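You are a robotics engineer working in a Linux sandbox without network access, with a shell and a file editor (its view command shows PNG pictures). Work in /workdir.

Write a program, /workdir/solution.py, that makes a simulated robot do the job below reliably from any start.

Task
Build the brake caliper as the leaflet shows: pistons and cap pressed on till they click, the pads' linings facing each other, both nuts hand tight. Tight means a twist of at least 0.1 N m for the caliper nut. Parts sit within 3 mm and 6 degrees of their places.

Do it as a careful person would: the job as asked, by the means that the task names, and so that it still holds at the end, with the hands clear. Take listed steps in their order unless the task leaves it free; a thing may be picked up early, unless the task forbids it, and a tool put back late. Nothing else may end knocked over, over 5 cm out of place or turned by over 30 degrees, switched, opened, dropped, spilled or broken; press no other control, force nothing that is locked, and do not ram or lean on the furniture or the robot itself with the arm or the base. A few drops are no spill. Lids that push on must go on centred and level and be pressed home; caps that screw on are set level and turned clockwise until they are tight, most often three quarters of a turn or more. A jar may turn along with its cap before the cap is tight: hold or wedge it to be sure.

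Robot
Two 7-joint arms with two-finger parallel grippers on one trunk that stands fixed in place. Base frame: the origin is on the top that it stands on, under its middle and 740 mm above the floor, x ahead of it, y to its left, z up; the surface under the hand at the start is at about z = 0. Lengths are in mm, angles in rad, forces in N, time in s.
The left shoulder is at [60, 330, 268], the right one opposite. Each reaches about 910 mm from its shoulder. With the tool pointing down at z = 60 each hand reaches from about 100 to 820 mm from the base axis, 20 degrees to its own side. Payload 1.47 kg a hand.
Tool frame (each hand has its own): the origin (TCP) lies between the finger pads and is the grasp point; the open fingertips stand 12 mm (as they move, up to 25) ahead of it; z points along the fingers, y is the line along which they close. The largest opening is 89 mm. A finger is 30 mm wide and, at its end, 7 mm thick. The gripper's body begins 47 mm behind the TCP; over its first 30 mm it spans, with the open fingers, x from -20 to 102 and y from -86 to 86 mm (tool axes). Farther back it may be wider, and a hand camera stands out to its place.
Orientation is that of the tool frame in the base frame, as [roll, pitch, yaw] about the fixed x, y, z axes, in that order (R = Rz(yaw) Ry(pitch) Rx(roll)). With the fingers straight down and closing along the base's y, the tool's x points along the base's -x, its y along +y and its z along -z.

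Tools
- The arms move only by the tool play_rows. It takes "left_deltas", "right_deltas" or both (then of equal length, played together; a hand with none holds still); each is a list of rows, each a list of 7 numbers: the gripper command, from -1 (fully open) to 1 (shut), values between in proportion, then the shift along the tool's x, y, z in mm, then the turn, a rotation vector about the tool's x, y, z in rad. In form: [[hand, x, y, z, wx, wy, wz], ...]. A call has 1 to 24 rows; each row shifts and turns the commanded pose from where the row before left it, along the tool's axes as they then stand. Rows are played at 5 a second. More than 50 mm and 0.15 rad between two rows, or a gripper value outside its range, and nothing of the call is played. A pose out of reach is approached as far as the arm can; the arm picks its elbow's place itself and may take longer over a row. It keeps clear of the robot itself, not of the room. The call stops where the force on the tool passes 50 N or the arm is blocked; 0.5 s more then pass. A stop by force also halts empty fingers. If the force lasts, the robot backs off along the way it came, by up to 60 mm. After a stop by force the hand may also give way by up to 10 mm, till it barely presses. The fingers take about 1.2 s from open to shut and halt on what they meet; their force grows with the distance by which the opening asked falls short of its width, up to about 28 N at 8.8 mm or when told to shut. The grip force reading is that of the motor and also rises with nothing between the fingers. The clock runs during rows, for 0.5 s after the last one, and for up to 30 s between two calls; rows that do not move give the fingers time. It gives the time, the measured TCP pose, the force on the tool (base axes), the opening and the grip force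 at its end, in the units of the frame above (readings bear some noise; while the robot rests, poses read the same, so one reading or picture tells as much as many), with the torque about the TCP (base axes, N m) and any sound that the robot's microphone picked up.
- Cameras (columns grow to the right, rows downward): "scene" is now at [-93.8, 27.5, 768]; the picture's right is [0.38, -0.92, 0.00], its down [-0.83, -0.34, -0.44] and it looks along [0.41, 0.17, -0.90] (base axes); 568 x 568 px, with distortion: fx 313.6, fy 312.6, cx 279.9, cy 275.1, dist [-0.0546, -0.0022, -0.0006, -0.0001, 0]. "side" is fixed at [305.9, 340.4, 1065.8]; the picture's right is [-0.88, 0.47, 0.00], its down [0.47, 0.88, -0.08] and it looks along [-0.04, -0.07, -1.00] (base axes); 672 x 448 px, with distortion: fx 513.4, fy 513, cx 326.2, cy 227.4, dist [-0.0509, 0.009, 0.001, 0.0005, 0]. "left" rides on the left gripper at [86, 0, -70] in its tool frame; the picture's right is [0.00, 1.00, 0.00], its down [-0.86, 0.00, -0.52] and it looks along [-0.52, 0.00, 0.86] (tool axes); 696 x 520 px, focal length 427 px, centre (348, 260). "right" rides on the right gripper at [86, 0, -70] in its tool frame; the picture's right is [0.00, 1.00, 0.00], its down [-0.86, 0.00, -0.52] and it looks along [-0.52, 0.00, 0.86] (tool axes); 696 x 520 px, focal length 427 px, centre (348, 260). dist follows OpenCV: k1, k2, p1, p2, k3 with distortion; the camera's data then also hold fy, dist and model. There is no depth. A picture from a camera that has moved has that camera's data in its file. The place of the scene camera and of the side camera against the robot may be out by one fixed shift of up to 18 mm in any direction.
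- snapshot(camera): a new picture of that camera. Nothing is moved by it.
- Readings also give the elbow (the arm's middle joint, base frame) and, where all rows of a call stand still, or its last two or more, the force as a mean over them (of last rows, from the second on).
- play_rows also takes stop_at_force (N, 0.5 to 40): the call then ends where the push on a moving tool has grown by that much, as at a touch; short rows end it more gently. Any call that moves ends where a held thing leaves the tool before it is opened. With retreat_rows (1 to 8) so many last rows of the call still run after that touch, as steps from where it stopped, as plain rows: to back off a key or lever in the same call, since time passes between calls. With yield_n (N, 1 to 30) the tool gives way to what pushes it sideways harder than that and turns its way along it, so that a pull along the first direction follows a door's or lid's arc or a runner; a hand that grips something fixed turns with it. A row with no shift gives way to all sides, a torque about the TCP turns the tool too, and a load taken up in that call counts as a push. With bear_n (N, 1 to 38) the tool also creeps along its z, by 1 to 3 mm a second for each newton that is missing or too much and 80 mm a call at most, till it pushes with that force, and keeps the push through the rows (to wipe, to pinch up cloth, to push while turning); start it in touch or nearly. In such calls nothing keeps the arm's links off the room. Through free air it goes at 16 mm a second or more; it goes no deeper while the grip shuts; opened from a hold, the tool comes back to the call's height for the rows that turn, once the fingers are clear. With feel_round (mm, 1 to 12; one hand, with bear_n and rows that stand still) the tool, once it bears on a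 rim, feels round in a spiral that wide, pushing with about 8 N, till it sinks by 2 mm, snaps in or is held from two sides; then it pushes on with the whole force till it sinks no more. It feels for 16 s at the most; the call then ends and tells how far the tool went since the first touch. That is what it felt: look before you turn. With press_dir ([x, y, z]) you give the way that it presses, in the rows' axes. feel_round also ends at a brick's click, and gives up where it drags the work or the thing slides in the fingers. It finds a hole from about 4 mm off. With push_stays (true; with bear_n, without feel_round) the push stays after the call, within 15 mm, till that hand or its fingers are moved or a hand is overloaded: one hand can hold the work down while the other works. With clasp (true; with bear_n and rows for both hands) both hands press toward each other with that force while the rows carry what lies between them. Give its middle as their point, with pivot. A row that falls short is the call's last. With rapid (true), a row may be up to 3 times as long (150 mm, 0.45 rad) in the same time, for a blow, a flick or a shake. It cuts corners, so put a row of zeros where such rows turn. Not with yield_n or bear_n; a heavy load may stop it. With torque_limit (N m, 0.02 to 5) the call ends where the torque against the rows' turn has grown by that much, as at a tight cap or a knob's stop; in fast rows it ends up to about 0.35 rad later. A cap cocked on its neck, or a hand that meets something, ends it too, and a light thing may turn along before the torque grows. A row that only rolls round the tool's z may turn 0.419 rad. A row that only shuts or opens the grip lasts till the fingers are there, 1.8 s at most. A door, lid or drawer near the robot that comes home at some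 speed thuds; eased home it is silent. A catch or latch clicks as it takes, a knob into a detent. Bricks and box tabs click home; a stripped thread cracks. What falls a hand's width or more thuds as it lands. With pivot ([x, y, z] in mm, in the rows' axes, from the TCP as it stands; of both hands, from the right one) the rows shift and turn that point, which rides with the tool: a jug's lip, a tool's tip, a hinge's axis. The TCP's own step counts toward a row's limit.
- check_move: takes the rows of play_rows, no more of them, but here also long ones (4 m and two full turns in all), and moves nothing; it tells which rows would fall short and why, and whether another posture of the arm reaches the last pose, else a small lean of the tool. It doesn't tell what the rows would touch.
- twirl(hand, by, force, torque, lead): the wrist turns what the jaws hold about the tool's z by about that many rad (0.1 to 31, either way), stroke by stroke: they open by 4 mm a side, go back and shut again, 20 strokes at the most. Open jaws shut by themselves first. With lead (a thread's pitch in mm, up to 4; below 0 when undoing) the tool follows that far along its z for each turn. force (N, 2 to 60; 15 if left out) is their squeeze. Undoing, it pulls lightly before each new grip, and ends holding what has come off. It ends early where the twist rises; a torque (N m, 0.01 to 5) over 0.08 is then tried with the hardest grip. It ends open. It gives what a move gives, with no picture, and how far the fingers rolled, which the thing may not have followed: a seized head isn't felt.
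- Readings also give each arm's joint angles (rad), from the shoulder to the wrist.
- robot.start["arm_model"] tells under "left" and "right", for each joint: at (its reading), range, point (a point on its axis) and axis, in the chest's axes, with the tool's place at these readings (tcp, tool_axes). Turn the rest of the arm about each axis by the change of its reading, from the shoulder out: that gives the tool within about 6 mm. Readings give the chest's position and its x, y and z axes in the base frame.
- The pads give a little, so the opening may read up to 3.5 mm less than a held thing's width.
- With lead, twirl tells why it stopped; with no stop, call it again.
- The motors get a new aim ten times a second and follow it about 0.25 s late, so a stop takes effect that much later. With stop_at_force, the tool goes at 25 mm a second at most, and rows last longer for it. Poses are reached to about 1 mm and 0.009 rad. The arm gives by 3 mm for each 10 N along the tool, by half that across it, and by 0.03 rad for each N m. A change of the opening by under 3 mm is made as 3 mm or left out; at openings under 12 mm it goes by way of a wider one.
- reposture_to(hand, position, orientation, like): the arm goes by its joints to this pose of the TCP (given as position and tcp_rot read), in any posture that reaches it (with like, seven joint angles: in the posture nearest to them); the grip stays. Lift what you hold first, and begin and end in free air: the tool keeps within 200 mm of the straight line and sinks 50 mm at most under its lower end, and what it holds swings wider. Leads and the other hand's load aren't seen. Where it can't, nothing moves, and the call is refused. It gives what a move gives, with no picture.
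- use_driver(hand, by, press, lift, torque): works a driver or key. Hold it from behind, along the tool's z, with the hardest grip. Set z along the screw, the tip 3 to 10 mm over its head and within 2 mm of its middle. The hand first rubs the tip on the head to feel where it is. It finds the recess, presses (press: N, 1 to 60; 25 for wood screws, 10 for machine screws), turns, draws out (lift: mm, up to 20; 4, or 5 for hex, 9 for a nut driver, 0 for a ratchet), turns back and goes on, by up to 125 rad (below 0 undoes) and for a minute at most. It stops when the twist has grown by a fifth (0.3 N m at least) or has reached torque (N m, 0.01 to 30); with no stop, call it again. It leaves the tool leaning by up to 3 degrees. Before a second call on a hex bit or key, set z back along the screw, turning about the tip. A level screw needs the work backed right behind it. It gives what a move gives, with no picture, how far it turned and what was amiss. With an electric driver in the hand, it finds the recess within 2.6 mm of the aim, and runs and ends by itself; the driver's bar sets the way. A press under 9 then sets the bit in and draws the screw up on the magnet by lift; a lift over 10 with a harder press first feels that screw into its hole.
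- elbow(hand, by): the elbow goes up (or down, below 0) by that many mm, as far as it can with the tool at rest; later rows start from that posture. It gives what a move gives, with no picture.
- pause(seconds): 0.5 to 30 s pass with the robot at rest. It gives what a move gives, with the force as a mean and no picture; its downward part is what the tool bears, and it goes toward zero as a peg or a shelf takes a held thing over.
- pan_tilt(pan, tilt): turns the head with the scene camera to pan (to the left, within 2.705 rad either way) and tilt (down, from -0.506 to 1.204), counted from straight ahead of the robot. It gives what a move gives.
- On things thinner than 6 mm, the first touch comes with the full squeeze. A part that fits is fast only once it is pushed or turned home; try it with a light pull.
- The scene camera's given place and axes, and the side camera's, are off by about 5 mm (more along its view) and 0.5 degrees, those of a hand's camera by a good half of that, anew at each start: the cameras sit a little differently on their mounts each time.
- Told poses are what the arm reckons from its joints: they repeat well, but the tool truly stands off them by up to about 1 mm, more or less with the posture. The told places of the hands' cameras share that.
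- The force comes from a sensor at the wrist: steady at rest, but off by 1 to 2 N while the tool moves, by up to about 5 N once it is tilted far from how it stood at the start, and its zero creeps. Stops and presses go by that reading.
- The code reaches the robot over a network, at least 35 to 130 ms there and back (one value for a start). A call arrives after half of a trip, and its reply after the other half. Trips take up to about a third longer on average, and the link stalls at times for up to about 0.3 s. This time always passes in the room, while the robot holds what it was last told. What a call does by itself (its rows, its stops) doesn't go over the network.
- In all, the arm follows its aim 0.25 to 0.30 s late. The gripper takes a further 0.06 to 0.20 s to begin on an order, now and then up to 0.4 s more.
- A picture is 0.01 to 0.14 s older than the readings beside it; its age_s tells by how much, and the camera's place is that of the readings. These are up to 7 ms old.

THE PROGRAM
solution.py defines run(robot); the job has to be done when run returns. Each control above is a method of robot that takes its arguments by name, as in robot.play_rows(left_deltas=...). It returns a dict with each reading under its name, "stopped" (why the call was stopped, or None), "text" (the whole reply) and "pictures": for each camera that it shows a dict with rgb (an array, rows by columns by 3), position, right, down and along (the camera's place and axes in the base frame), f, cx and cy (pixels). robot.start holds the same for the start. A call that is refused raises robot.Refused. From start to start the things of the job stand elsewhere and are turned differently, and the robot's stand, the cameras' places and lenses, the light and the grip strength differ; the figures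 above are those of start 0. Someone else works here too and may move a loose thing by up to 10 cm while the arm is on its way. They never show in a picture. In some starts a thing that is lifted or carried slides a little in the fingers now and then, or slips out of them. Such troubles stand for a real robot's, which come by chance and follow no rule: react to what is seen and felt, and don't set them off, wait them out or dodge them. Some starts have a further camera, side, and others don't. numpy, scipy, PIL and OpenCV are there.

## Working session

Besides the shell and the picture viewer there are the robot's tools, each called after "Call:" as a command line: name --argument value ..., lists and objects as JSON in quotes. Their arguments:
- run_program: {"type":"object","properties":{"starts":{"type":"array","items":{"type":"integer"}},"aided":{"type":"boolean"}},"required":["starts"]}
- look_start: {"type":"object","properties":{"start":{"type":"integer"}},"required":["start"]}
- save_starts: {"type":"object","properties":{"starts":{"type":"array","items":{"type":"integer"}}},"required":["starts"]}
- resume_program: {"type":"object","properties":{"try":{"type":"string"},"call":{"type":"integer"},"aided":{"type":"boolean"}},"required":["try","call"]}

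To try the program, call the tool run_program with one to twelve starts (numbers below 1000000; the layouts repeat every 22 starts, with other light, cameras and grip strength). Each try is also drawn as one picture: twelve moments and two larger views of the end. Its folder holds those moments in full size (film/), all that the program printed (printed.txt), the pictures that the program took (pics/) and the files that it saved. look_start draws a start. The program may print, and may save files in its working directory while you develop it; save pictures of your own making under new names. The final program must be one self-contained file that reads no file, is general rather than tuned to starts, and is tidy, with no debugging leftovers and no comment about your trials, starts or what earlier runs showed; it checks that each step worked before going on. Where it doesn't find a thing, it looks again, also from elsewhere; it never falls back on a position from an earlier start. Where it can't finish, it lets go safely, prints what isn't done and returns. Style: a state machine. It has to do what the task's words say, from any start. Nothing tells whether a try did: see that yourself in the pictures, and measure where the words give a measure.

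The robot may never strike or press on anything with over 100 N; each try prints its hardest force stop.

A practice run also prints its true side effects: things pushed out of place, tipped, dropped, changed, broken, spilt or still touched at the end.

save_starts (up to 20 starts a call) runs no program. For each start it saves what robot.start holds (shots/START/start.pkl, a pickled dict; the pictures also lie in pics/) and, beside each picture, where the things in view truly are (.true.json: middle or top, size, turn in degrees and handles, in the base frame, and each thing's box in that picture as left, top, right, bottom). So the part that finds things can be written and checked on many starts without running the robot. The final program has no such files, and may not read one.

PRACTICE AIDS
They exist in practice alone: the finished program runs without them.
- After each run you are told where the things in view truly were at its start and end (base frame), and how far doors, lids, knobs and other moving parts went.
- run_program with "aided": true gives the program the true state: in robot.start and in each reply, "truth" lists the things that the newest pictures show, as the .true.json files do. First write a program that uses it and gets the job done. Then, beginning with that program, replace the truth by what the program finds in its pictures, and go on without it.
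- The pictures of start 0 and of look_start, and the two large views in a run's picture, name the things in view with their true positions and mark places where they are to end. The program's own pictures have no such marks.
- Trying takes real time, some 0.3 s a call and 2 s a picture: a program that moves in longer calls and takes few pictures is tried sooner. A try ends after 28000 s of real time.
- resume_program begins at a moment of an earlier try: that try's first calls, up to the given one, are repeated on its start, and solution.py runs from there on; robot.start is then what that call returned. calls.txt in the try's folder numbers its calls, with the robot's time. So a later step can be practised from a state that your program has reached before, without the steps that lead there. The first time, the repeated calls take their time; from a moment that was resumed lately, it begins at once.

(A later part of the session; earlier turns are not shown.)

```bash
cd /workdir && cat dev/src/a_geom.py dev/src/b_shapes.py
```

```text
import itertools
from dataclasses import dataclass, field, replace

import cv2
import numpy as np
from scipy.spatial import ConvexHull
from scipy.spatial.transform import Rotation

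# --------------------------------------------------------------------------- geometry

X, Y, Z = np.eye(3)
PI = np.pi


def frame(rotation=None, position=(0, 0, 0)):
    pose = np.eye(4)
    if rotation is not None:
        pose[:3, :3] = rotation
    pose[:3, 3] = position
    return pose


def shift(x=0.0, y=0.0, z=0.0):
    return frame(position=(x, y, z))


def turn(vector):
    return frame(cv2.Rodrigues(np.asarray(vector, float))[0])


def rotvec(pose):
    return Rotation.from_matrix(pose[..., :3, :3]).as_rotvec()


def inverse(pose):
    return frame(pose[:3, :3].T, -pose[:3, :3].T @ pose[:3, 3])


def apply(pose, points):
    return np.asarray(points, float) @ pose[:3, :3].T + pose[:3, 3]


def nudged(pose, step):
    """The pose shifted by step[:3] and turned about its origin by step[3:], in its parent's axes."""
    return frame(turn(step[3:])[:3, :3] @ pose[:3, :3], pose[:3, 3] + step[:3])


def difference(pose, reference):
    """The step that nudges the reference onto the pose."""
    return np.r_[pose[:3, 3] - reference[:3, 3], rotvec(pose[:3, :3] @ reference[:3, :3].T)]


def norm(vectors):
    return np.sqrt(np.einsum("...i,...i", vectors, vectors))


def unit(vectors):
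    vectors = np.asarray(vectors, float)
    return vectors / np.maximum(norm(vectors), 1e-9)[..., None]


def angle_between(a, b):
    return float(np.arctan2(norm(np.cross(a, b)), np.dot(a, b)))


def aligning(a, b):
    """The smallest turn that takes direction a to direction b."""
    axis = np.cross(a, b)
    if norm(axis) < 1e-9:
        axis = np.cross(a, X if abs(a[0]) < 0.9 else Y)
    return turn(unit(axis) * angle_between(a, b))


def heading(vector):
    return float(np.arctan2(vector[1], vector[0]))


def circle(radius, centre=(0, 0), corners=48):
    angles = np.arange(corners) * 2 * PI / corners
    return np.c_[np.cos(angles), np.sin(angles)] * radius + centre


def hull(*point_sets):
    points = np.vstack(point_sets).astype(float)
    return points[ConvexHull(points).vertices]


def rectangle(x0, x1, y0, y1, rounding=0.0):
    corners = itertools.product((x0 + rounding, x1 - rounding), (y0 + rounding, y1 - rounding))
    return hull(*[circle(rounding, corner, 24) for corner in corners])


class Layer:
    """A convex outline with round holes, drawn out from z0 to z1.

    `edges` names what shows in a picture: t(op rim), b(ottom rim), s(ides).
    """

    CELL = 0.25
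    BORDER = 12.0

    def __init__(self, outline, z0, z1, holes=(), edges="tbs"):
        self.outline, self.z0, self.z1, self.holes, self.edges = outline, z0, z1, holes, edges
        self.corners = np.vstack([np.c_[outline, np.full(len(outline), z)] for z in (z0, z1)])
        self.cell = max(self.CELL, np.ptp(outline, axis=0).max() / 600)
        self.corner = outline.min(0) - self.BORDER
        columns, rows = np.ceil((outline.max(0) + self.BORDER - self.corner) / self.cell).astype(int)
        mask = np.zeros((rows, columns), np.uint8)
        for contour, value in [(outline, 1)] + [(hole, 0) for hole in holes]:
            cv2.fillPoly(mask, [np.round((contour - self.corner) / self.cell * 16).astype(np.int32)], value, shift=4)
        outside, inside = (cv2.distanceTransform(m, cv2.DIST_L2, 5) for m in (1 - mask, mask))
        self.map = (outside - inside) * self.cell

    def across(self, points):
        cells = (points[..., :2] - self.corner) / self.cell
        kept = np.clip(cells, 0, np.array(self.map.shape[::-1]) - 1)
        index = (kept + 0.5).astype(int)
        return self.map[index[..., 1], index[..., 0]] + norm(cells - kept) * self.cell

    def distance(self, points):
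        across = self.across(points)
        along = np.maximum(self.z0 - points[..., 2], points[..., 2] - self.z1)
        return np.where((across > 0) & (along > 0), np.hypot(across, along), np.maximum(across, along))

    def edge_samples(self, spacing):
        """Rows of point, tangent and the normals of the two faces that meet there."""
        rows = []
        for contour in [self.outline] + [hole[::-1] for hole in self.holes]:
            sides = np.roll(contour, -1, 0) - contour
            tangents = np.c_[unit(sides), np.zeros(len(sides))]
            normals = np.cross(tangents, Z)
            ends = np.cumsum(norm(sides))
            count = max(16, int(ends[-1] / spacing))
            for at in (np.arange(count) + 0.5) * ends[-1] / count:
                i = np.searchsorted(ends, at)
                point = contour[i] + sides[i] - tangents[i, :2] * (ends[i] - at)
                for letter, z, face in (("t", self.z1, Z), ("b", self.z0, -Z)):
                    if letter in self.edges:
                        rows.append([[*point, z], tangents[i], normals[i], face])
            if contour is self.outline and "s" in self.edges:
                count = int((self.z1 - self.z0) / spacing)
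                for i, k in itertools.product(range(len(contour)), range(count)):
                    z = self.z0 + (k + 0.5) * (self.z1 - self.z0) / count
                    rows.append([[*contour[i], z], Z, normals[i], normals[i - 1]])
        return np.array(rows).reshape(-1, 4, 3)


class Shape:
    """A solid made of layers; `lines` are layers whose rims show as thin bright lines on it."""

    RAY_STEPS = np.array([0.8, 1.5, 2.5, 4, 6, 8.5, 11.5, 15, 19, 24, 30, 37, 45, 55, 70])

    def __init__(self, layers, spacing=2.0, lines=()):
        self.layers = layers
        corners = np.vstack([layer.corners for layer in layers])
        self.corners = corners[ConvexHull(corners).vertices]
        self.centre = (corners.min(0) + corners.max(0)) / 2
        self.radius = norm(corners - self.centre).max()
        self.cell = max(0.3, self.radius / 170)
        self.grid_corner = corners.min(0) - self.cell
        xs, ys, zs = (np.arange(low, high + 2 * self.cell, self.cell) for low, high in zip(self.grid_corner, corners.max(0)))
        self.solid = np.zeros((len(xs), len(ys), len(zs)), bool)
        for layer in layers:
            inside = layer.across(np.dstack(np.meshgrid(xs, ys, indexing="ij"))) < -0.8 * self.cell
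            self.solid[:, :, (zs > layer.z0 + 0.6 * self.cell) & (zs < layer.z1 - 0.6 * self.cell)] |= inside[..., None]
        samples = [layer.edge_samples(spacing) for layer in [*layers, *lines]]
        self.is_line = np.concatenate([np.full(len(rows), i >= len(layers)) for i, rows in enumerate(samples)])
        self.points, self.tangents, self.face_a, self.face_b = np.vstack(samples).transpose(1, 0, 2)
        self.is_crease = (self.face_a * self.face_b).sum(1) < 0.7
        beside = 0.7 * (self.face_a - self.face_b)
        self.keep(self.is_line | (np.minimum(*(self.distance(self.points + k * beside) for k in (1, -1))) > -0.4))

    def keep(self, chosen):
        for name in ("points", "tangents", "face_a", "face_b", "is_line", "is_crease"):
            setattr(self, name, getattr(self, name)[chosen])

    def distance(self, points):
        return np.min([layer.distance(points) for layer in self.layers], axis=0)

    def hides(self, points, eye):
        """Which points lie behind the solid as seen from the eye (all in its own frame)."""
        along = points[:, None] + unit(eye - points)[:, None] * self.RAY_STEPS[:, None]
        cells = np.clip((along - self.grid_corner) / self.cell + 0.5, 0, np.array(self.solid.shape) - 1).astype(int)
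        return self.solid[cells[..., 0], cells[..., 1], cells[..., 2]].any(1)

    def visible(self, eye, outline_only=False):
        """Indices of the edge samples that show from the eye."""
        sight = eye - self.points
        front_a, front_b = (sight * self.face_a).sum(1) > 0, (sight * self.face_b).sum(1) > 0
        shown = front_a != front_b
        if not outline_only:
            shown |= self.is_crease & front_a
        index = np.flatnonzero(shown)
        return index[~self.hides(self.points[index], eye)]


# --------------------------------------------------------------------------- what the things look like

SIDES = (1, -1)
BOARD_TOP, DECK, TOWER_TOP, STUD_TOP = 9.0, 56.0, 84.0, 120.0
BORES = [(18.5 * side, -6.0) for side in SIDES]
PIN_HOLES = [(26.0 * side, 20.5) for side in SIDES]
STUDS = [(57.0 * side, 0.0) for side in SIDES]
EARS = [(26.0 * side, 18.5) for side in SIDES]
CASTING = hull(rectangle(-40, 40, -28, 28), *[circle(16, stud) for stud in STUDS])


def body_shape():
    deck = hull(rectangle(-40, 40, -28, 28), rectangle(-42.5, 42.5, -26.7, 26.7))
    layers = [Layer(rectangle(-85, 85, -55, 55), 0, 13, edges="t"), Layer(CASTING, 27.5, DECK - 5, edges="b"),
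              Layer(deck, DECK - 5, DECK, [circle(3.7, hole) for hole in PIN_HOLES], "t")]
    for side, stud in zip(SIDES, STUDS):
        tower = hull(circle(16, stud), [(42.5 * side, 26.7), (42.5 * side, -26.7)])
        layers += [Layer(tower, DECK - 5, TOWER_TOP, edges="t"),
                   Layer(circle(3.8, stud), TOWER_TOP, STUD_TOP - 1, edges="s"),
                   Layer(circle(3.0, stud), STUD_TOP - 1, STUD_TOP, edges="t")]
    return Shape(layers, 2.0, [Layer(circle(17, bore), DECK, DECK, edges="t") for bore in BORES])


def pad_shape(plate, lining):
    return Shape([Layer(rectangle(-38, 38, -25.9, 11.1, 4.2), *plate, edges="tb"),
                  *[Layer(rectangle(*sorted((1.05 * side, 35.4 * side)), -23.9, 8.7, 1.2), *lining, edges="tb") for side in SIDES],
                  *[Layer(hull(circle(7.85, ear), circle(7.85, (ear[0], 8))), *plate, [circle(4.3, ear)], "tb") for ear in EARS]], 1.5)


BODY_SHAPE = body_shape()
HALF_SHAPE = Shape([Layer(CASTING, 0, 22, [circle(4.5, stud) for stud in STUDS], "tb"),
                    *[Layer(circle(13.3, (19.2 * side, 0)), 22, 24.5, edges="t") for side in SIDES],
                    Layer(circle(5, corners=6), 22, 27, edges="t"), Layer(circle(2.5), 27, 36, edges="ts")])
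LOWER_PAD_SHAPE, UPPER_PAD_SHAPE = pad_shape((0, 4), (4, 8.7)), pad_shape((5, 9), (0, 5))
PISTON_SHAPE = Shape([Layer(circle(16), 0, 4, edges="bs"), Layer(circle(16), 4, 21.4, [circle(12.4)], "s"),
                      Layer(circle(15.6), 21.4, 22, [circle(12.4)], "t")], 1.5)
PIN_SHAPE = Shape([Layer(circle(1.95), 0, 1.5, edges="b"), Layer(circle(3.4), 1.5, 43.5),
                   Layer(circle(1.95), 43.5, 45, edges="t")], 1.2)
NUT_SHAPE = Shape([Layer(circle(8.5), 0, 1.2, [circle(4.3)], "tb"),
                   Layer(circle(7.5, corners=6), 1.2, 12, [circle(4.3)], "ts")], 1.0)
CAP_SHAPE = Shape([Layer(circle(6.1), 0, 11.5), Layer(circle(5), 11.5, 13, edges="t")], 1.0)

SOCKETS = [(45, -50), (85, -50)]
PAD_BOARD_SHAPE = Shape([Layer(rectangle(-115, 115, -90, 90), 0, BOARD_TOP, edges="t"),
                         *[Layer(rectangle(x - 3, x + 3, 18, 62), 8, 16.5, edges="") for x in (-70, -40, 40, 70)],
                         *[Layer(circle(20.5, (x, -50)), 8, 12, [circle(17, (x, -50))], "") for x in (-75, -12)],
                         *[Layer(circle(9, at), 8, 23, [circle(4, at)], "t") for at in SOCKETS]], 4.0)
PARTS_BOARD_SHAPE = Shape([Layer(rectangle(-95, 95, -90, 90), 0, BOARD_TOP, edges="t"),
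                           *[Layer(rectangle(x - 4, x + 4, 15, 65), 8, 18, edges="t") for x in (-30, 30)],
                           *[Layer(circle(3.3, (x, -50)), 8, 16, edges="") for x in (-55, 0, 55)]], 4.0)
LEAFLET_SHAPE = Shape([Layer(hull([(-96, 0), (96, 0), (0, 265)]), -210, 210)], 10.0)


def resting(shape, pose):
    """The pose raised or lowered till the shape just touches the plane z = 0."""
    return shift(z=-apply(pose, shape.corners)[:, 2].min()) @ pose


def rests(shape, tilt=0, headings=(0,), spins=(0,)):
    """Ways to lie on the table with the given tilt of the shape's z; the angles are in degrees."""
    return [resting(shape, turn(Z * a) @ turn(Y * b) @ turn(Z * c))
            for a, b, c in np.radians(list(itertools.product(headings, [tilt], spins)))]


def tinted(lowest_hue, highest_hue, saturation):
    """A test for colours between red (hue 0) and yellow (hue 1)."""
    def test(colours, _):
        red, green, blue = np.moveaxis(colours, -1, 0)
        hue = (green - blue) / np.maximum(red - blue, 1)
        return (hue > lowest_hue) & (hue < highest_hue) & (red - blue > saturation * red + 3)
    return test


def black(colours, surroundings):
    return colours.max(-1) < 0.7 * np.percentile(surroundings.max(-1), 70)


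def grey(colours, _):
    return ~ORANGE(colours, None)


def standing_out(colours, surroundings):
    unlike = norm(np.log(colours + 15)[:, None] - np.log(surroundings + 15))
    return (np.percentile(unlike, 20, axis=1) > 0.15) & ~ORANGE(colours, None)


def any_colour(colours, _):
    return np.ones(len(colours), bool)


@dataclass(eq=False)
class Kind:
    """A sort of thing; `upright` and `fallen` are the ways it may lie, `wobble` how far it may tilt from them."""

    name: str
    shape: Shape
    colour: callable
    wobble: float
    upright: list
    fallen: list = field(default_factory=list)


RED, ORANGE, COPPER = tinted(-0.4, 0.2, 0.2), tinted(0.12, 0.5, 0.6), tinted(0.1, 0.7, 0.42)
FINELY, COARSELY = range(0, 180, 5), range(0, 360, 20)
LEAFLET = Kind("leaflet", LEAFLET_SHAPE, any_colour, 0.001, rests(LEAFLET_SHAPE, 90, range(50, 131, 3), [90]))
PAD_BOARD = Kind("pad board", PAD_BOARD_SHAPE, any_colour, 0.001, rests(PAD_BOARD_SHAPE, 0, FINELY))
PARTS_BOARD = Kind("parts board", PARTS_BOARD_SHAPE, any_colour, 0.001, rests(PARTS_BOARD_SHAPE, 0, FINELY))
BODY = Kind("caliper body", BODY_SHAPE, any_colour, 0.001, rests(BODY_SHAPE, 0, FINELY))
HALF = Kind("outer half", HALF_SHAPE, RED, 0.2, rests(HALF_SHAPE, 0, FINELY))
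LOWER_PAD = Kind("pad with its lining up", LOWER_PAD_SHAPE, grey, 0.1, rests(LOWER_PAD_SHAPE, 0, range(0, 360, 6)))
UPPER_PAD = Kind("pad with its lining down", UPPER_PAD_SHAPE, COPPER, 0.1, rests(UPPER_PAD_SHAPE, 0, range(0, 360, 6)))
PISTON = Kind("piston", PISTON_SHAPE, any_colour, 0.05, rests(PISTON_SHAPE), rests(PISTON_SHAPE, 90, range(0, 360, 10)))
PIN = Kind("pin", PIN_SHAPE, any_colour, 0.05, [], rests(PIN_SHAPE, 90, FINELY))
NUT = Kind("nut", NUT_SHAPE, standing_out, 0.15, rests(NUT_SHAPE, 0, range(0, 60, 15)),
           rests(NUT_SHAPE, 37, COARSELY, (0, 30)) + rests(NUT_SHAPE, 98, COARSELY, (0, 30)))
CAP = Kind("cap", CAP_SHAPE, black, 0.05, rests(CAP_SHAPE), rests(CAP_SHAPE, 90, COARSELY))
FLAT_PARTS = (LOWER_PAD, UPPER_PAD, HALF)


@dataclass(eq=False)
class Thing:
    kind: Kind
    pose: np.ndarray
    score: float = 0.0

    @property
    def shape(self):
        return self.kind.shape

    @property
    def centre(self):
        return apply(self.pose, self.shape.centre)

    def distance(self, points):
        return self.shape.distance(apply(inverse(self.pose), points))

    def hides(self, points, eye):
        return self.shape.hides(*(apply(inverse(self.pose), p) for p in (points, eye)))
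```

```bash
cd /workdir && cat dev/src/j_plan.py dev/src/k_job.py
```

```text
# --------------------------------------------------------------------------- choosing views, grasps and places

@dataclass
class Grip:
    """Where the jaws take a part, and how far behind their tips that point lies.

    `faces` are the turns about its z at which it offers that width, `twins` those that leave it looking the same.
    """

    point: tuple
    width: float
    inset: float
    faces: range
    twins: range
    squeezed_to: float = 0.0


ANY_TURN, HALF_TURN, NO_TURN = range(0, 360, 15), range(0, 360, 180), range(1)
GRIPS = {PISTON: Grip((0, 0, 19), 32, 6, ANY_TURN, ANY_TURN),
         PIN: Grip((0, 0, 38), 6.8, 8, ANY_TURN, ANY_TURN),
         LOWER_PAD: Grip((0, -7.4, 2), 37, 2, HALF_TURN, NO_TURN),
         UPPER_PAD: Grip((0, -7.4, 7), 37, 5.5, HALF_TURN, NO_TURN),
         HALF: Grip((0, 0, 12), 56, 8, HALF_TURN, HALF_TURN),
         NUT: Grip((0, 0, 7), 13, 4.8, range(0, 360, 60), ANY_TURN),
         CAP: Grip((0, 0, 8), 12.2, 5, ANY_TURN, ANY_TURN, squeezed_to=9.0)}
HOVER = 50.0


@dataclass
class Plan:
    """How a part is taken: `grasp` is its pose in the tool frame, `layover` a stop on the table if it needs one."""

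    arm: Arm
    posture: np.ndarray
    grasp: np.ndarray
    opening: float
    layover: np.ndarray = None


def cost_of(option):
    return option[0]


def lean_of(tool):
    return angle_between(tool[:3, 2], -Z)


def descent(tool, height=HOVER):
    return [shift(z=height) @ tool, tool]


def viewpoint(target, bearing, distance, lean):
    """The tool pose at which the hand camera looks at the target from that distance."""
    return shift(*target) @ turn(Z * bearing) @ turn(Y * lean) @ DOWN @ shift(*-apply(NOMINAL_MOUNT, distance * Z))


def viewpoint_pair(arms, target, distance, variant=0):
    """An arm and two of its postures that show the target from different sides."""
    best = np.inf, None, None
    for farther, arm, lean in itertools.product((0, 50, 110), arms, (0.0, 0.3, 0.75)):
        if best[0] < 2.5 + farther / 25 + 3 * lean:
            continue
        for bearing in np.arange(8) * PI / 4 + 0.3 * variant:
            first, second = (viewpoint(target, bearing + side * 0.6, distance + farther, lean) for side in SIDES)
            posture, cost = arm.posture_for([first])
            if cost < best[0]:
                following, more = arm.posture_for([second], start=posture)
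                cost += more + farther / 25 + 3 * lean + 2 * np.cos(bearing - 2.4 * variant) * (variant > 0)
                best = min(best, (cost, arm, [posture, following]), key=cost_of)
    if best[1] is None:
        raise Setback("no way to look at it")
    return best[1:]


def holds(part):
    """Tool poses at which the jaws would hold the part as it lies, each with a penalty for a makeshift hold."""
    grip, axis = GRIPS[part.kind], part.pose[:3, 2]
    across, stances = unit(np.cross(axis, Z)), []
    if abs(axis[2]) > 0.6:
        stances += [(-axis * np.sign(axis[2]), part.pose[:3, :3] @ turn(Z * angle)[:3, 1], 0) for angle in np.radians(grip.faces)]
    if abs(axis[2]) < 0.95 and part.kind not in FLAT_PARTS:
        stances += [(-Z, across * side, 0) for side in SIDES]
    if abs(axis[2]) < 0.3 and part.kind in (NUT, CAP):
        stances += [(-Z, np.cross(across, Z) * side, raised) for side in SIDES for raised in (0, 7)]
    sideways = 0 if part.kind in FLAT_PARTS else 11
    for (down, closing, raised), lean in itertools.product(stances, np.radians((0, 10, -10, 20, -20, 30, -30, 45, -45))):
        jaws = frame(np.c_[np.cross(closing, down), closing, down], apply(part.pose, grip.point) + raised * Z) @ turn(Y * lean)
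        low_corner = np.clip(-40 * jaws[2, 0], -sideways, sideways)
        for offset in {low_corner, sideways, -sideways}:
            yield raised + 15 * (offset != low_corner), jaws @ shift(-offset, 0, grip.inset - finger_length(grip.width))


def pinches_flange(part, grasp):
    x, y, z = np.abs(apply(grasp, part.shape.points)).T
    return part.kind is NUT and ((x < 14.6) & (y > 7.7) & (z < finger_length(GRIPS[NUT].width) - 1.3)).any()


def pickups(rig, part, options):
    """Those of the holds that an arm can take the part with: (cost, plan) pairs, the cheapest first."""
    width, found = GRIPS[part.kind].width, []
    for penalty, tool in options:
        play = next((play for play in (16, 8) if rig.room.admits(tool, (width, width + play), [part])), None)
        for arm in rig.arms if play else ():
            posture, cost = arm.posture_for(descent(tool), width + play + 1)
            if posture is not None:
                found.append((cost + 16 / play + penalty / 10, Plan(arm, posture, inverse(tool) @ part.pose, width + play)))
    return sorted(found, key=cost_of)


def approach(arm, grasp, part, step, body, start=None):
    """How the arm best brings a part so held to its seat: the cost, the seat's twin, and the tool's way."""
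    grip, best = GRIPS[part.kind], (np.inf, None, None)
    for angle in np.radians(grip.twins):
        seat = step.seat @ turn(Z * angle)
        tool = body.pose @ shift(z=step.let_go) @ seat @ inverse(grasp)
        way = descent(tool, step.entry - step.let_go + HOVER)
        if arm.room.admits(tool, (grip.width, grip.width + 10), [part]):
            outlook = abs(tool[:3, 0] @ body.pose[:3, 0]) * (part.kind is PIN)
            best = min(best, (arm.posture_for(way, grip.width + 10, start)[1] + outlook, seat, way), key=cost_of)
    return best


def direct_plan(rig, part, step, body):
    """A grasp with which one arm can take the part and also seat it; the more upright the hand, the better."""
    options, best = [], (np.inf, None)
    for penalty, tool in holds(part):
        lean = 5 * round(np.degrees(lean_of(step.seat @ inverse(part.pose) @ tool)) / 5)
        if lean <= step.most_lean and not pinches_flange(part, inverse(tool) @ part.pose):
            options.append((penalty + lean, tool))
    for penalty, alike in itertools.groupby(sorted(options, key=cost_of), key=cost_of):
        if best[0] > 6 + penalty / 10:
            for cost, plan in pickups(rig, part, alike)[:8]:
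                cost += approach(plan.arm, plan.grasp, part, step, body, plan.posture)[0]
                best = min(best, (cost, plan), key=cost_of)
    return best[1]


def upright_way(arms, point, gap, rolls):
    """An arm and its way down that puts the fingertips on the point, and on from there through the given rolls."""
    options = []
    for arm, bearing in itertools.product(arms, np.arange(12) * PI / 6):
        tool = shift(*point) @ turn(Z * bearing) @ DOWN @ shift(z=-finger_length(gap))
        way = descent(tool) + [tool @ turn(Z * roll) for roll in rolls]
        options.append((arm.posture_for(way)[1], arm, way))
    return min(options, key=cost_of)[1:]


def free_spots(room, part):
    """Level, empty places where the part could be set down, the handiest first."""
    spots = []
    for place in itertools.product(range(180, 381, 20), range(-460, 500, 20)):
        ring = np.vstack([circle(part.shape.radius * size + more, place, 16) for size, more in ((0.4, 0), (1, 0), (1, 8), (1, 16))])
        floors = {room.floor(NUT, point) for point in ring[-16::2]}
        if len(floors) == 1 and room.clearance(np.c_[ring, np.tile((min(floors) + 5, 0), (len(ring), 1))], [part]) > 4.5:
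            spots.append(np.array([*place, min(floors)]))
    spots.sort(key=lambda spot: norm(spot[:2] - (290, part.centre[1] / 3)))
    kept = []
    for spot in spots:
        if all(norm(spot - other) > 45 for other in [*kept, part.centre]):
            kept.append(spot)
    return kept[:12]


def place_for(arm, grasp, part, lying, spots, start=None):
    """A pose at one of the spots, tilted like `lying`, in which the arm can leave a part so held."""
    gaps = GRIPS[part.kind].width + np.array([0, 14])
    for spot in spots:
        places = [shift(*spot) @ turn(Z * bearing) @ resting(part.shape, frame(lying[:3, :3])) for bearing in np.arange(12) * PI / 6]
        tools = [place @ inverse(grasp) for place in places]
        costs = [arm.posture_for(descent(tool), gaps[1], start)[1] if arm.room.admits(tool, gaps, [part]) else np.inf for tool in tools]
        if min(costs) < np.inf:
            return places[np.argmin(costs)]
    return None


def layover_plan(rig, part):
    """A grasp and a place on the table where the part can be left more upright, or at least within better reach."""
    grip, spots, options = GRIPS[part.kind], free_spots(rig.room, part), []
    gaps, tilt = (grip.width, grip.width + 14), angle_between(part.pose[:3, 2], Z)
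    for cost, plan in pickups(rig, part, holds(part)):
        options.append((cost + 40, plan, part.pose))
        for pitch in [aligning(plan.grasp[:3, 2], -Z), *(turn(Y * angle) for angle in np.radians(range(-75, 76, 5)))]:
            lying = resting(part.shape, frame((DOWN @ pitch @ plan.grasp)[:3, :3]))
            left_over = angle_between(lying[:3, 2], Z)
            tool = shift(-300) @ lying @ inverse(plan.grasp)
            if left_over < max(tilt - 0.8, 0.01) and not pinches_flange(part, plan.grasp) and rig.room.admits(tool, gaps, [part]):
                options.append((cost + 15 * left_over + 2 * lean_of(tool), plan, lying))
    for _, plan, lying in sorted(options, key=cost_of)[:60]:
        place = place_for(plan.arm, plan.grasp, part, lying, spots, plan.posture)
        if place is not None:
            return replace(plan, layover=place)
    raise Setback(f"no way to take the {part.kind.name}")


# --------------------------------------------------------------------------- the job

@dataclass(eq=False)
class Step:
    """A part's seat in the body's frame; it engages `entry` mm above it, and is let go `let_go` mm above it."""

    kind: Kind
    seat: np.ndarray
    entry: float
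    let_go: float
    most_lean: float
    part: Thing = None
    layovers: int = 0
    fast: bool = False
    done: bool = False


def leaflet_steps():
    return [*(Step(PISTON, shift(*bore, 38), 18, 11, 30) for bore in BORES),
            *(Step(PIN, shift(*hole, 38), 18, 0, 50) for hole in PIN_HOLES),
            Step(LOWER_PAD, shift(0, 2, 60), 23, 0, 20),
            Step(UPPER_PAD, shift(0, 2, 69), 9, 0, 20),
            Step(HALF, shift(z=TOWER_TOP), STUD_TOP - TOWER_TOP, 0, 20),
            *(Step(NUT, shift(*stud, TOWER_TOP + 22), 14, 8, 30) for stud in STUDS),
            Step(CAP, shift(z=TOWER_TOP + 28.5), 7.5, 3, 30)]


MOST_SETBACKS, MOST_LAYOVERS = 7, 6
THREAD_PITCH, HAND_TIGHT, STROKE = 1.25, 0.25, 2.4
PRESS_FORCES = (12, 22, 30, 38, 38, 38)
FEELING_OFFSETS = np.vstack([np.zeros((2, 2)), circle(1.5, corners=6), circle(3, corners=8)])


class Job:
    """The state machine: each state is a method that returns the next one."""

    def __init__(self, robot):
        self.rig = Rig(robot)
        self.room = self.rig.room
        self.mishaps = (Setback, robot.Refused)
        self.steps = leaflet_steps()
        self.scenery, self.duds = [], []
        self.body = self.part = self.plan = None
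        self.setbacks = self.setbacks_at_pick = 0

    def run(self):
        state = self.scan_room
        while state:
            try:
                state = state()
            except self.mishaps as mishap:
                print("Setback:", mishap)
                self.setbacks += 1
                state = self.recover if self.setbacks <= MOST_SETBACKS + 2 * len(self.held) else self.finish

    @property
    def step(self):
        return next((step for step in self.steps if not step.done), None)

    @property
    def fitted(self):
        return [step.part for step in self.steps if step.part]

    @property
    def held(self):
        return [arm.load for arm in self.rig.arms if arm.load]

    def all_but(self, part):
        return [thing for thing in self.room.things if thing is not part]

    # ---- looking

    def views_of(self, target, distance):
        arm, postures = viewpoint_pair(self.rig.arms, target, distance, self.setbacks)
        arm.other.park()
        views = []
        for posture in postures:
            arm.travel(posture)
            views.append(arm.look())
        return views

    def overviews(self):
        """Views of the whole table; after a setback they are taken from other places."""
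        views = []
        for y in (-305, -80, 400, 160):
            arm = self.rig.arms[y < 0]
            for share in (1, 0.5, 0):
                ahead, aside, swivel = share * np.sin(np.array([1.1, 2.0, -2.0]) * self.setbacks) * (70, 50, 0.25)
                eye = shift(215 + abs(ahead), y + aside, 335) @ turn(Z * swivel) @ turn(Y * (0.36 + abs(ahead) / 335))
                posture, _ = arm.posture_for([eye @ DOWN @ shift(*-NOMINAL_MOUNT[:3, 3])])
                if posture is not None:
                    arm.other.park()
                    arm.travel(posture)
                    views.append(arm.look())
                    break
        return views

    def take_stock(self, views, kind, count):
        """Adds the likeliest things of a kind to the room; places where a close look found nothing count less."""
        def merit(thing):
            return thing.score - 0.15 * sum(dud.kind is kind and norm(dud.centre - thing.centre) < 8 for dud in self.duds)

        found, chosen = [], []
        if kind is PIN:
            found = [rated(views, PIN, board.pose @ shift(*socket, BOARD_TOP), [board])
                     for board in self.room.all(PAD_BOARD) for socket in SOCKETS]
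        for ways in (kind.upright, kind.fallen):
            if count and (kind is NUT or sum(merit(thing) > SURE for thing in chosen) < count):
                found += [thing for view in views if ways
                          for thing in recognised(view, kind, ways, self.room, self.room.things, places=count + 1)]
                chosen = distinct(sorted(found, key=merit, reverse=True))[:count]
        self.room.things += chosen
        return chosen

    def move_body(self, pose):
        self.body.pose = pose
        for step in self.steps:
            if step.part:
                step.part.pose = pose @ step.seat

    def refit_body(self, views, turns=(0,)):
        found = []
        for angle in turns:
            poses = [self.body.pose @ turn(Z * (angle + more)) for more in (0, 0.02, -0.02)]
            pose = search(views[0], BODY_SHAPE, poses, 6, self.fitted)[0][1]
            pose = fit(views, BODY_SHAPE, pose, [5, 5, 1, 0.003, 0.003, 0.05], others=self.fitted)
            found.append(rated(views, BODY, pose, self.fitted))
        best = max(found, key=lambda thing: thing.score)
        if best.score < DOUBTFUL:
            raise Setback("the body is not where it was")
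        self.move_body(best.pose)

    # ---- handling

    def release(self, arm, play):
        arm.load = None
        arm.open_to(GRIPS[self.part.kind].width + play)
        arm.rise(HOVER)
        arm.open_to(WIDEST)

    def poise(self, height, gap, rolls=()):
        """Brings an upright hand over the seat; gives the arm and the pose with its fingertips so high above it."""
        def spot():
            return apply(self.body.pose @ self.step.seat, height * Z)

        arm, way = upright_way(self.rig.arms, spot(), gap, rolls)
        planned = spot()
        arm.reach(way)
        self.refit_body([arm.look()])
        arm.open_to(gap)
        return arm, shift(*spot() - planned) @ way[1]

    # ---- states

    def scan_room(self):
        for arm in sorted(self.rig.arms, key=lambda arm: -arm.effort(arm.posture, arm.parked) * self.setbacks):
            arm.park()
        self.rig.call("pan_tilt", pan=0.15, tilt=1.1)
        picture = self.rig.robot.snapshot(camera="scene")["pictures"]["scene"]
        view = View(picture, frame(np.transpose([picture[key] for key in ("right", "down", "along")]), picture["position"]))
        self.scenery = recognised(view, LEAFLET, LEAFLET.upright, self.room, [], BACK_OF_TABLE, 2)[:1] + cloth_in(view)
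        return self.survey

    def survey(self):
        views = self.overviews()
        known, self.room.things = self.room.things, list(self.scenery)
        bodies = self.take_stock(views, BODY, 1)
        if not bodies or bodies[0].score < DOUBTFUL:
            self.room.things = known
            raise Setback("the body is not to be seen")
        self.body = self.body or bodies[0]
        twins = [bodies[0].pose @ turn(Z * angle) for angle in (0, PI)]
        self.move_body(max(twins, key=lambda pose: pose[:3, 0] @ self.body.pose[:3, 0]))
        self.room.things[-1:] = [self.body, *self.fitted]
        for board in self.take_stock(views, PAD_BOARD, 1):
            self.room.back, self.room.right = board.centre[0] + 405, min(board.centre[1] - 905, -480)
        self.take_stock(views, PARTS_BOARD, 1)
        for kind in (*FLAT_PARTS, PISTON, PIN, CAP, NUT):
            wanted = sum(step.kind is kind for step in self.steps)
            self.take_stock(views, kind, wanted - sum(thing.kind is kind for thing in self.fitted + self.held))
        self.room.things += self.held
        return self.inspect_body

    def inspect_body(self):
        self.refit_body(self.views_of(self.body.centre, 220), (0,) if self.fitted else (0, PI))
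        return self.choose

    def choose(self):
        step = self.step
        if step is None:
            return self.finish
        if self.held:
            stuck = self.setbacks > min(self.setbacks_at_pick + 2, MOST_SETBACKS)
            return self.set_down if stuck or self.plan.layover is not None else self.insert
        if step.part is None:
            return self.inspect
        return self.check if step.fast else {PISTON: self.press, CAP: self.press, NUT: self.screw}.get(step.kind, self.check)

    def inspect(self):
        kind = self.step.kind
        loose = [thing for thing in self.room.all(kind) if thing not in self.fitted]
        if not loose:
            raise Setback(f"no {kind.name} is to be seen")
        self.part = part = max(loose, key=lambda thing: 0.2 * thing.pose[2, 2] + thing.score)
        views, others = self.views_of(part.centre, 160 + part.shape.radius / 2), self.all_but(part)
        poses = [(view, search(view, part.shape, [part.pose], 5, others)[0][1]) for view in views]
        for view in views:
            nearby = recognised(view, kind, kind.upright + kind.fallen, self.room, others, part.centre[:2] + [[-25], [25]], 2)
            poses += [(view, thing.pose) for thing in nearby[:3]]
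        found = pinned_down(views, kind, poses, others)
        if found.score < SURE - 0.02 * self.setbacks:
            self.duds.append(part)
            raise Setback(f"the {kind.name} is not where it was")
        part.pose, part.score = found.pose, found.score
        if part.pose[2, 2] > 0.997 and kind not in (PIN, HALF):
            level = nudged(part.pose, np.r_[0, 0, 0, rotvec(aligning(part.pose[:3, 2], Z))])
            part.pose = fit(views, part.shape, level, [2, 2, 2, 1e-4, 1e-4, 0.1], FINE, others)
        return self.pick

    def pick(self):
        part, grip, others = self.part, GRIPS[self.part.kind], self.all_but(self.part)
        self.plan = plan = direct_plan(self.rig, part, self.step, self.body) or layover_plan(self.rig, part)
        arm = plan.arm
        arm.open_to(plan.opening)
        arm.reach(descent(part.pose @ inverse(plan.grasp)))
        view = arm.look()
        pose = search(view, part.shape, [part.pose], 3, others)[0][1]
        pose = fit([view], part.shape, pose, [2, 2, 0.05, 1e-4, 1e-4, 0.02], FINE, others)
        if rated([view], part.kind, pose, others).score < DOUBTFUL:
            raise Setback(f"the {part.kind.name} is not where it was")
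        part.pose = pose
        tool = pose @ inverse(plan.grasp)
        arm.glide(shift(z=25) @ tool)
        if arm.move(tool, 3, stop_at_force=5) and arm.pose[2, 3] > tool[2, 3] + 1.5:
            raise Setback(f"the fingers met something by the {part.kind.name}")
        arm.open_to(grip.squeezed_to)
        if abs(arm.gap - grip.width) > 5:
            raise Setback(f"the fingers missed the {part.kind.name}")
        arm.load, arm.grasp = part, plan.grasp.copy()
        arm.grasp[[0, 2], 3] = (inverse(arm.pose) @ pose)[[0, 2], 3]
        self.setbacks_at_pick = self.setbacks
        arm.rise(HOVER)
        return self.choose

    def set_down(self):
        arm, part, place = self.plan.arm, self.part, self.plan.layover
        if place is None or self.setbacks > self.setbacks_at_pick:
            place = place_for(arm, arm.grasp, part, part.pose if place is None else place, free_spots(self.room, part))
        if place is None:
            raise Setback(f"no place to put the {part.kind.name} down")
        arm.reach(descent(place @ inverse(arm.grasp)))
        arm.look()
        tool = place @ inverse(arm.grasp)
        arm.move(shift(z=6) @ tool, 5, stop_at_force=4)
        arm.move(shift(z=-1) @ tool, 1, stop_at_force=3)
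        part.pose = place
        self.release(arm, 14)
        self.step.layovers += 1
        return self.inspect if self.step.layovers <= MOST_LAYOVERS and self.setbacks <= MOST_SETBACKS else self.finish

    def insert(self):
        arm, step, part = self.plan.arm, self.step, self.part
        _, seat, way = approach(arm, arm.grasp, part, step, self.body)
        if seat is None:
            raise Setback(f"the {part.kind.name} cannot be brought to its seat")
        arm.reach(way)

        def above(lift, offset=(0, 0)):
            return self.body.pose @ shift(*offset, lift) @ seat @ inverse(arm.grasp)

        def height():
            return (inverse(self.body.pose) @ arm.pose @ arm.grasp - seat)[2, 3]

        self.refit_body([arm.look()])
        arm.glide(above(step.entry + 8))
        self.refit_body([arm.look()])
        lowest = step.let_go - 2.5 * (part.kind is not PISTON)
        for offset in FEELING_OFFSETS:
            arm.glide(above(step.entry + 4, offset))
            free_force, before = arm.read("force"), np.inf
            while step.let_go + 1 < height() < before - 0.7:
                before = height()
                give = (arm.read("force") - free_force) * [GIVE, GIVE, 0]
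                arm.move(shift(*give) @ shift(z=lowest - before) @ arm.aim, 1.2, stop_at_force=4)
            if height() < step.let_go + 2.3:
                break
            arm.rise(step.entry + 4 - height())
        else:
            raise Setback(f"the {part.kind.name} does not go into its seat")
        step.part, part.pose = part, self.body.pose @ step.seat
        self.release(arm, 8)
        return self.choose

    def press(self):
        step = self.step
        arm, home = self.poise(step.kind.shape.corners[:, 2].max(), 0)
        arm.glide(shift(z=step.entry + 4) @ home)
        free_force = arm.read("force")
        if not arm.move(shift(z=-4) @ home, 1.5, stop_at_force=4) or arm.pose[2, 3] > home[2, 3] + 7:
            self.release(arm, 0)
            return self.check
        for force in PRESS_FORCES:
            step.fast = "heard" in self.rig.reading or "heard" in arm.play(arm.still(6), bear_n=force)
            if step.fast:
                break
            give = (arm.read("force") - free_force) * [GIVE, GIVE, 0] @ arm.pose[:3, :3]
            arm.play([[arm.command, *give, 0, 0, 0]], bear_n=force)
        arm.aim = arm.pose
        arm.rise(HOVER)
        arm.open_to(WIDEST)
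        return self.check

    def screw(self):
        step, grip = self.step, GRIPS[NUT]
        arm, home = self.poise(grip.point[2] - grip.inset, grip.width + 12, np.array([0.35, 0.7, 1.0]) * STROKE)
        arm.glide(shift(z=25) @ home)
        if not arm.move(shift(z=step.let_go) @ home, 3, stop_at_force=4):
            for _ in range(5):
                reply = arm.call("twirl", hand=arm.name, by=12, force=20, torque=HAND_TIGHT, lead=THREAD_PITCH)
                if reply["stopped"]:
                    break
            step.fast = True
        arm.aim = arm.pose
        self.release(arm, 12)
        return self.check

    def check(self):
        step, part = self.step, self.step.part
        views = self.views_of(part.centre, 170)
        self.refit_body(views)
        found = pinned_down(views, step.kind, [(views[0], part.pose)], self.all_but(part))
        self.found = found
        step.done, self.setbacks = True, 0
        return self.choose

    def recover(self):
        for arm in self.rig.arms:
            arm.withdraw()
        return self.scan_room

    def finish(self):
        for arm in self.rig.arms:
            try:
                arm.withdraw()
                arm.park()
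            except self.mishaps as mishap:
                print("Setback:", mishap)
        undone = [step.kind.name for step in self.steps if not step.done]
        print("Not done: " + ", ".join(undone) if undone else "The caliper is built.")


def run(robot):
    Job(robot).run()
```

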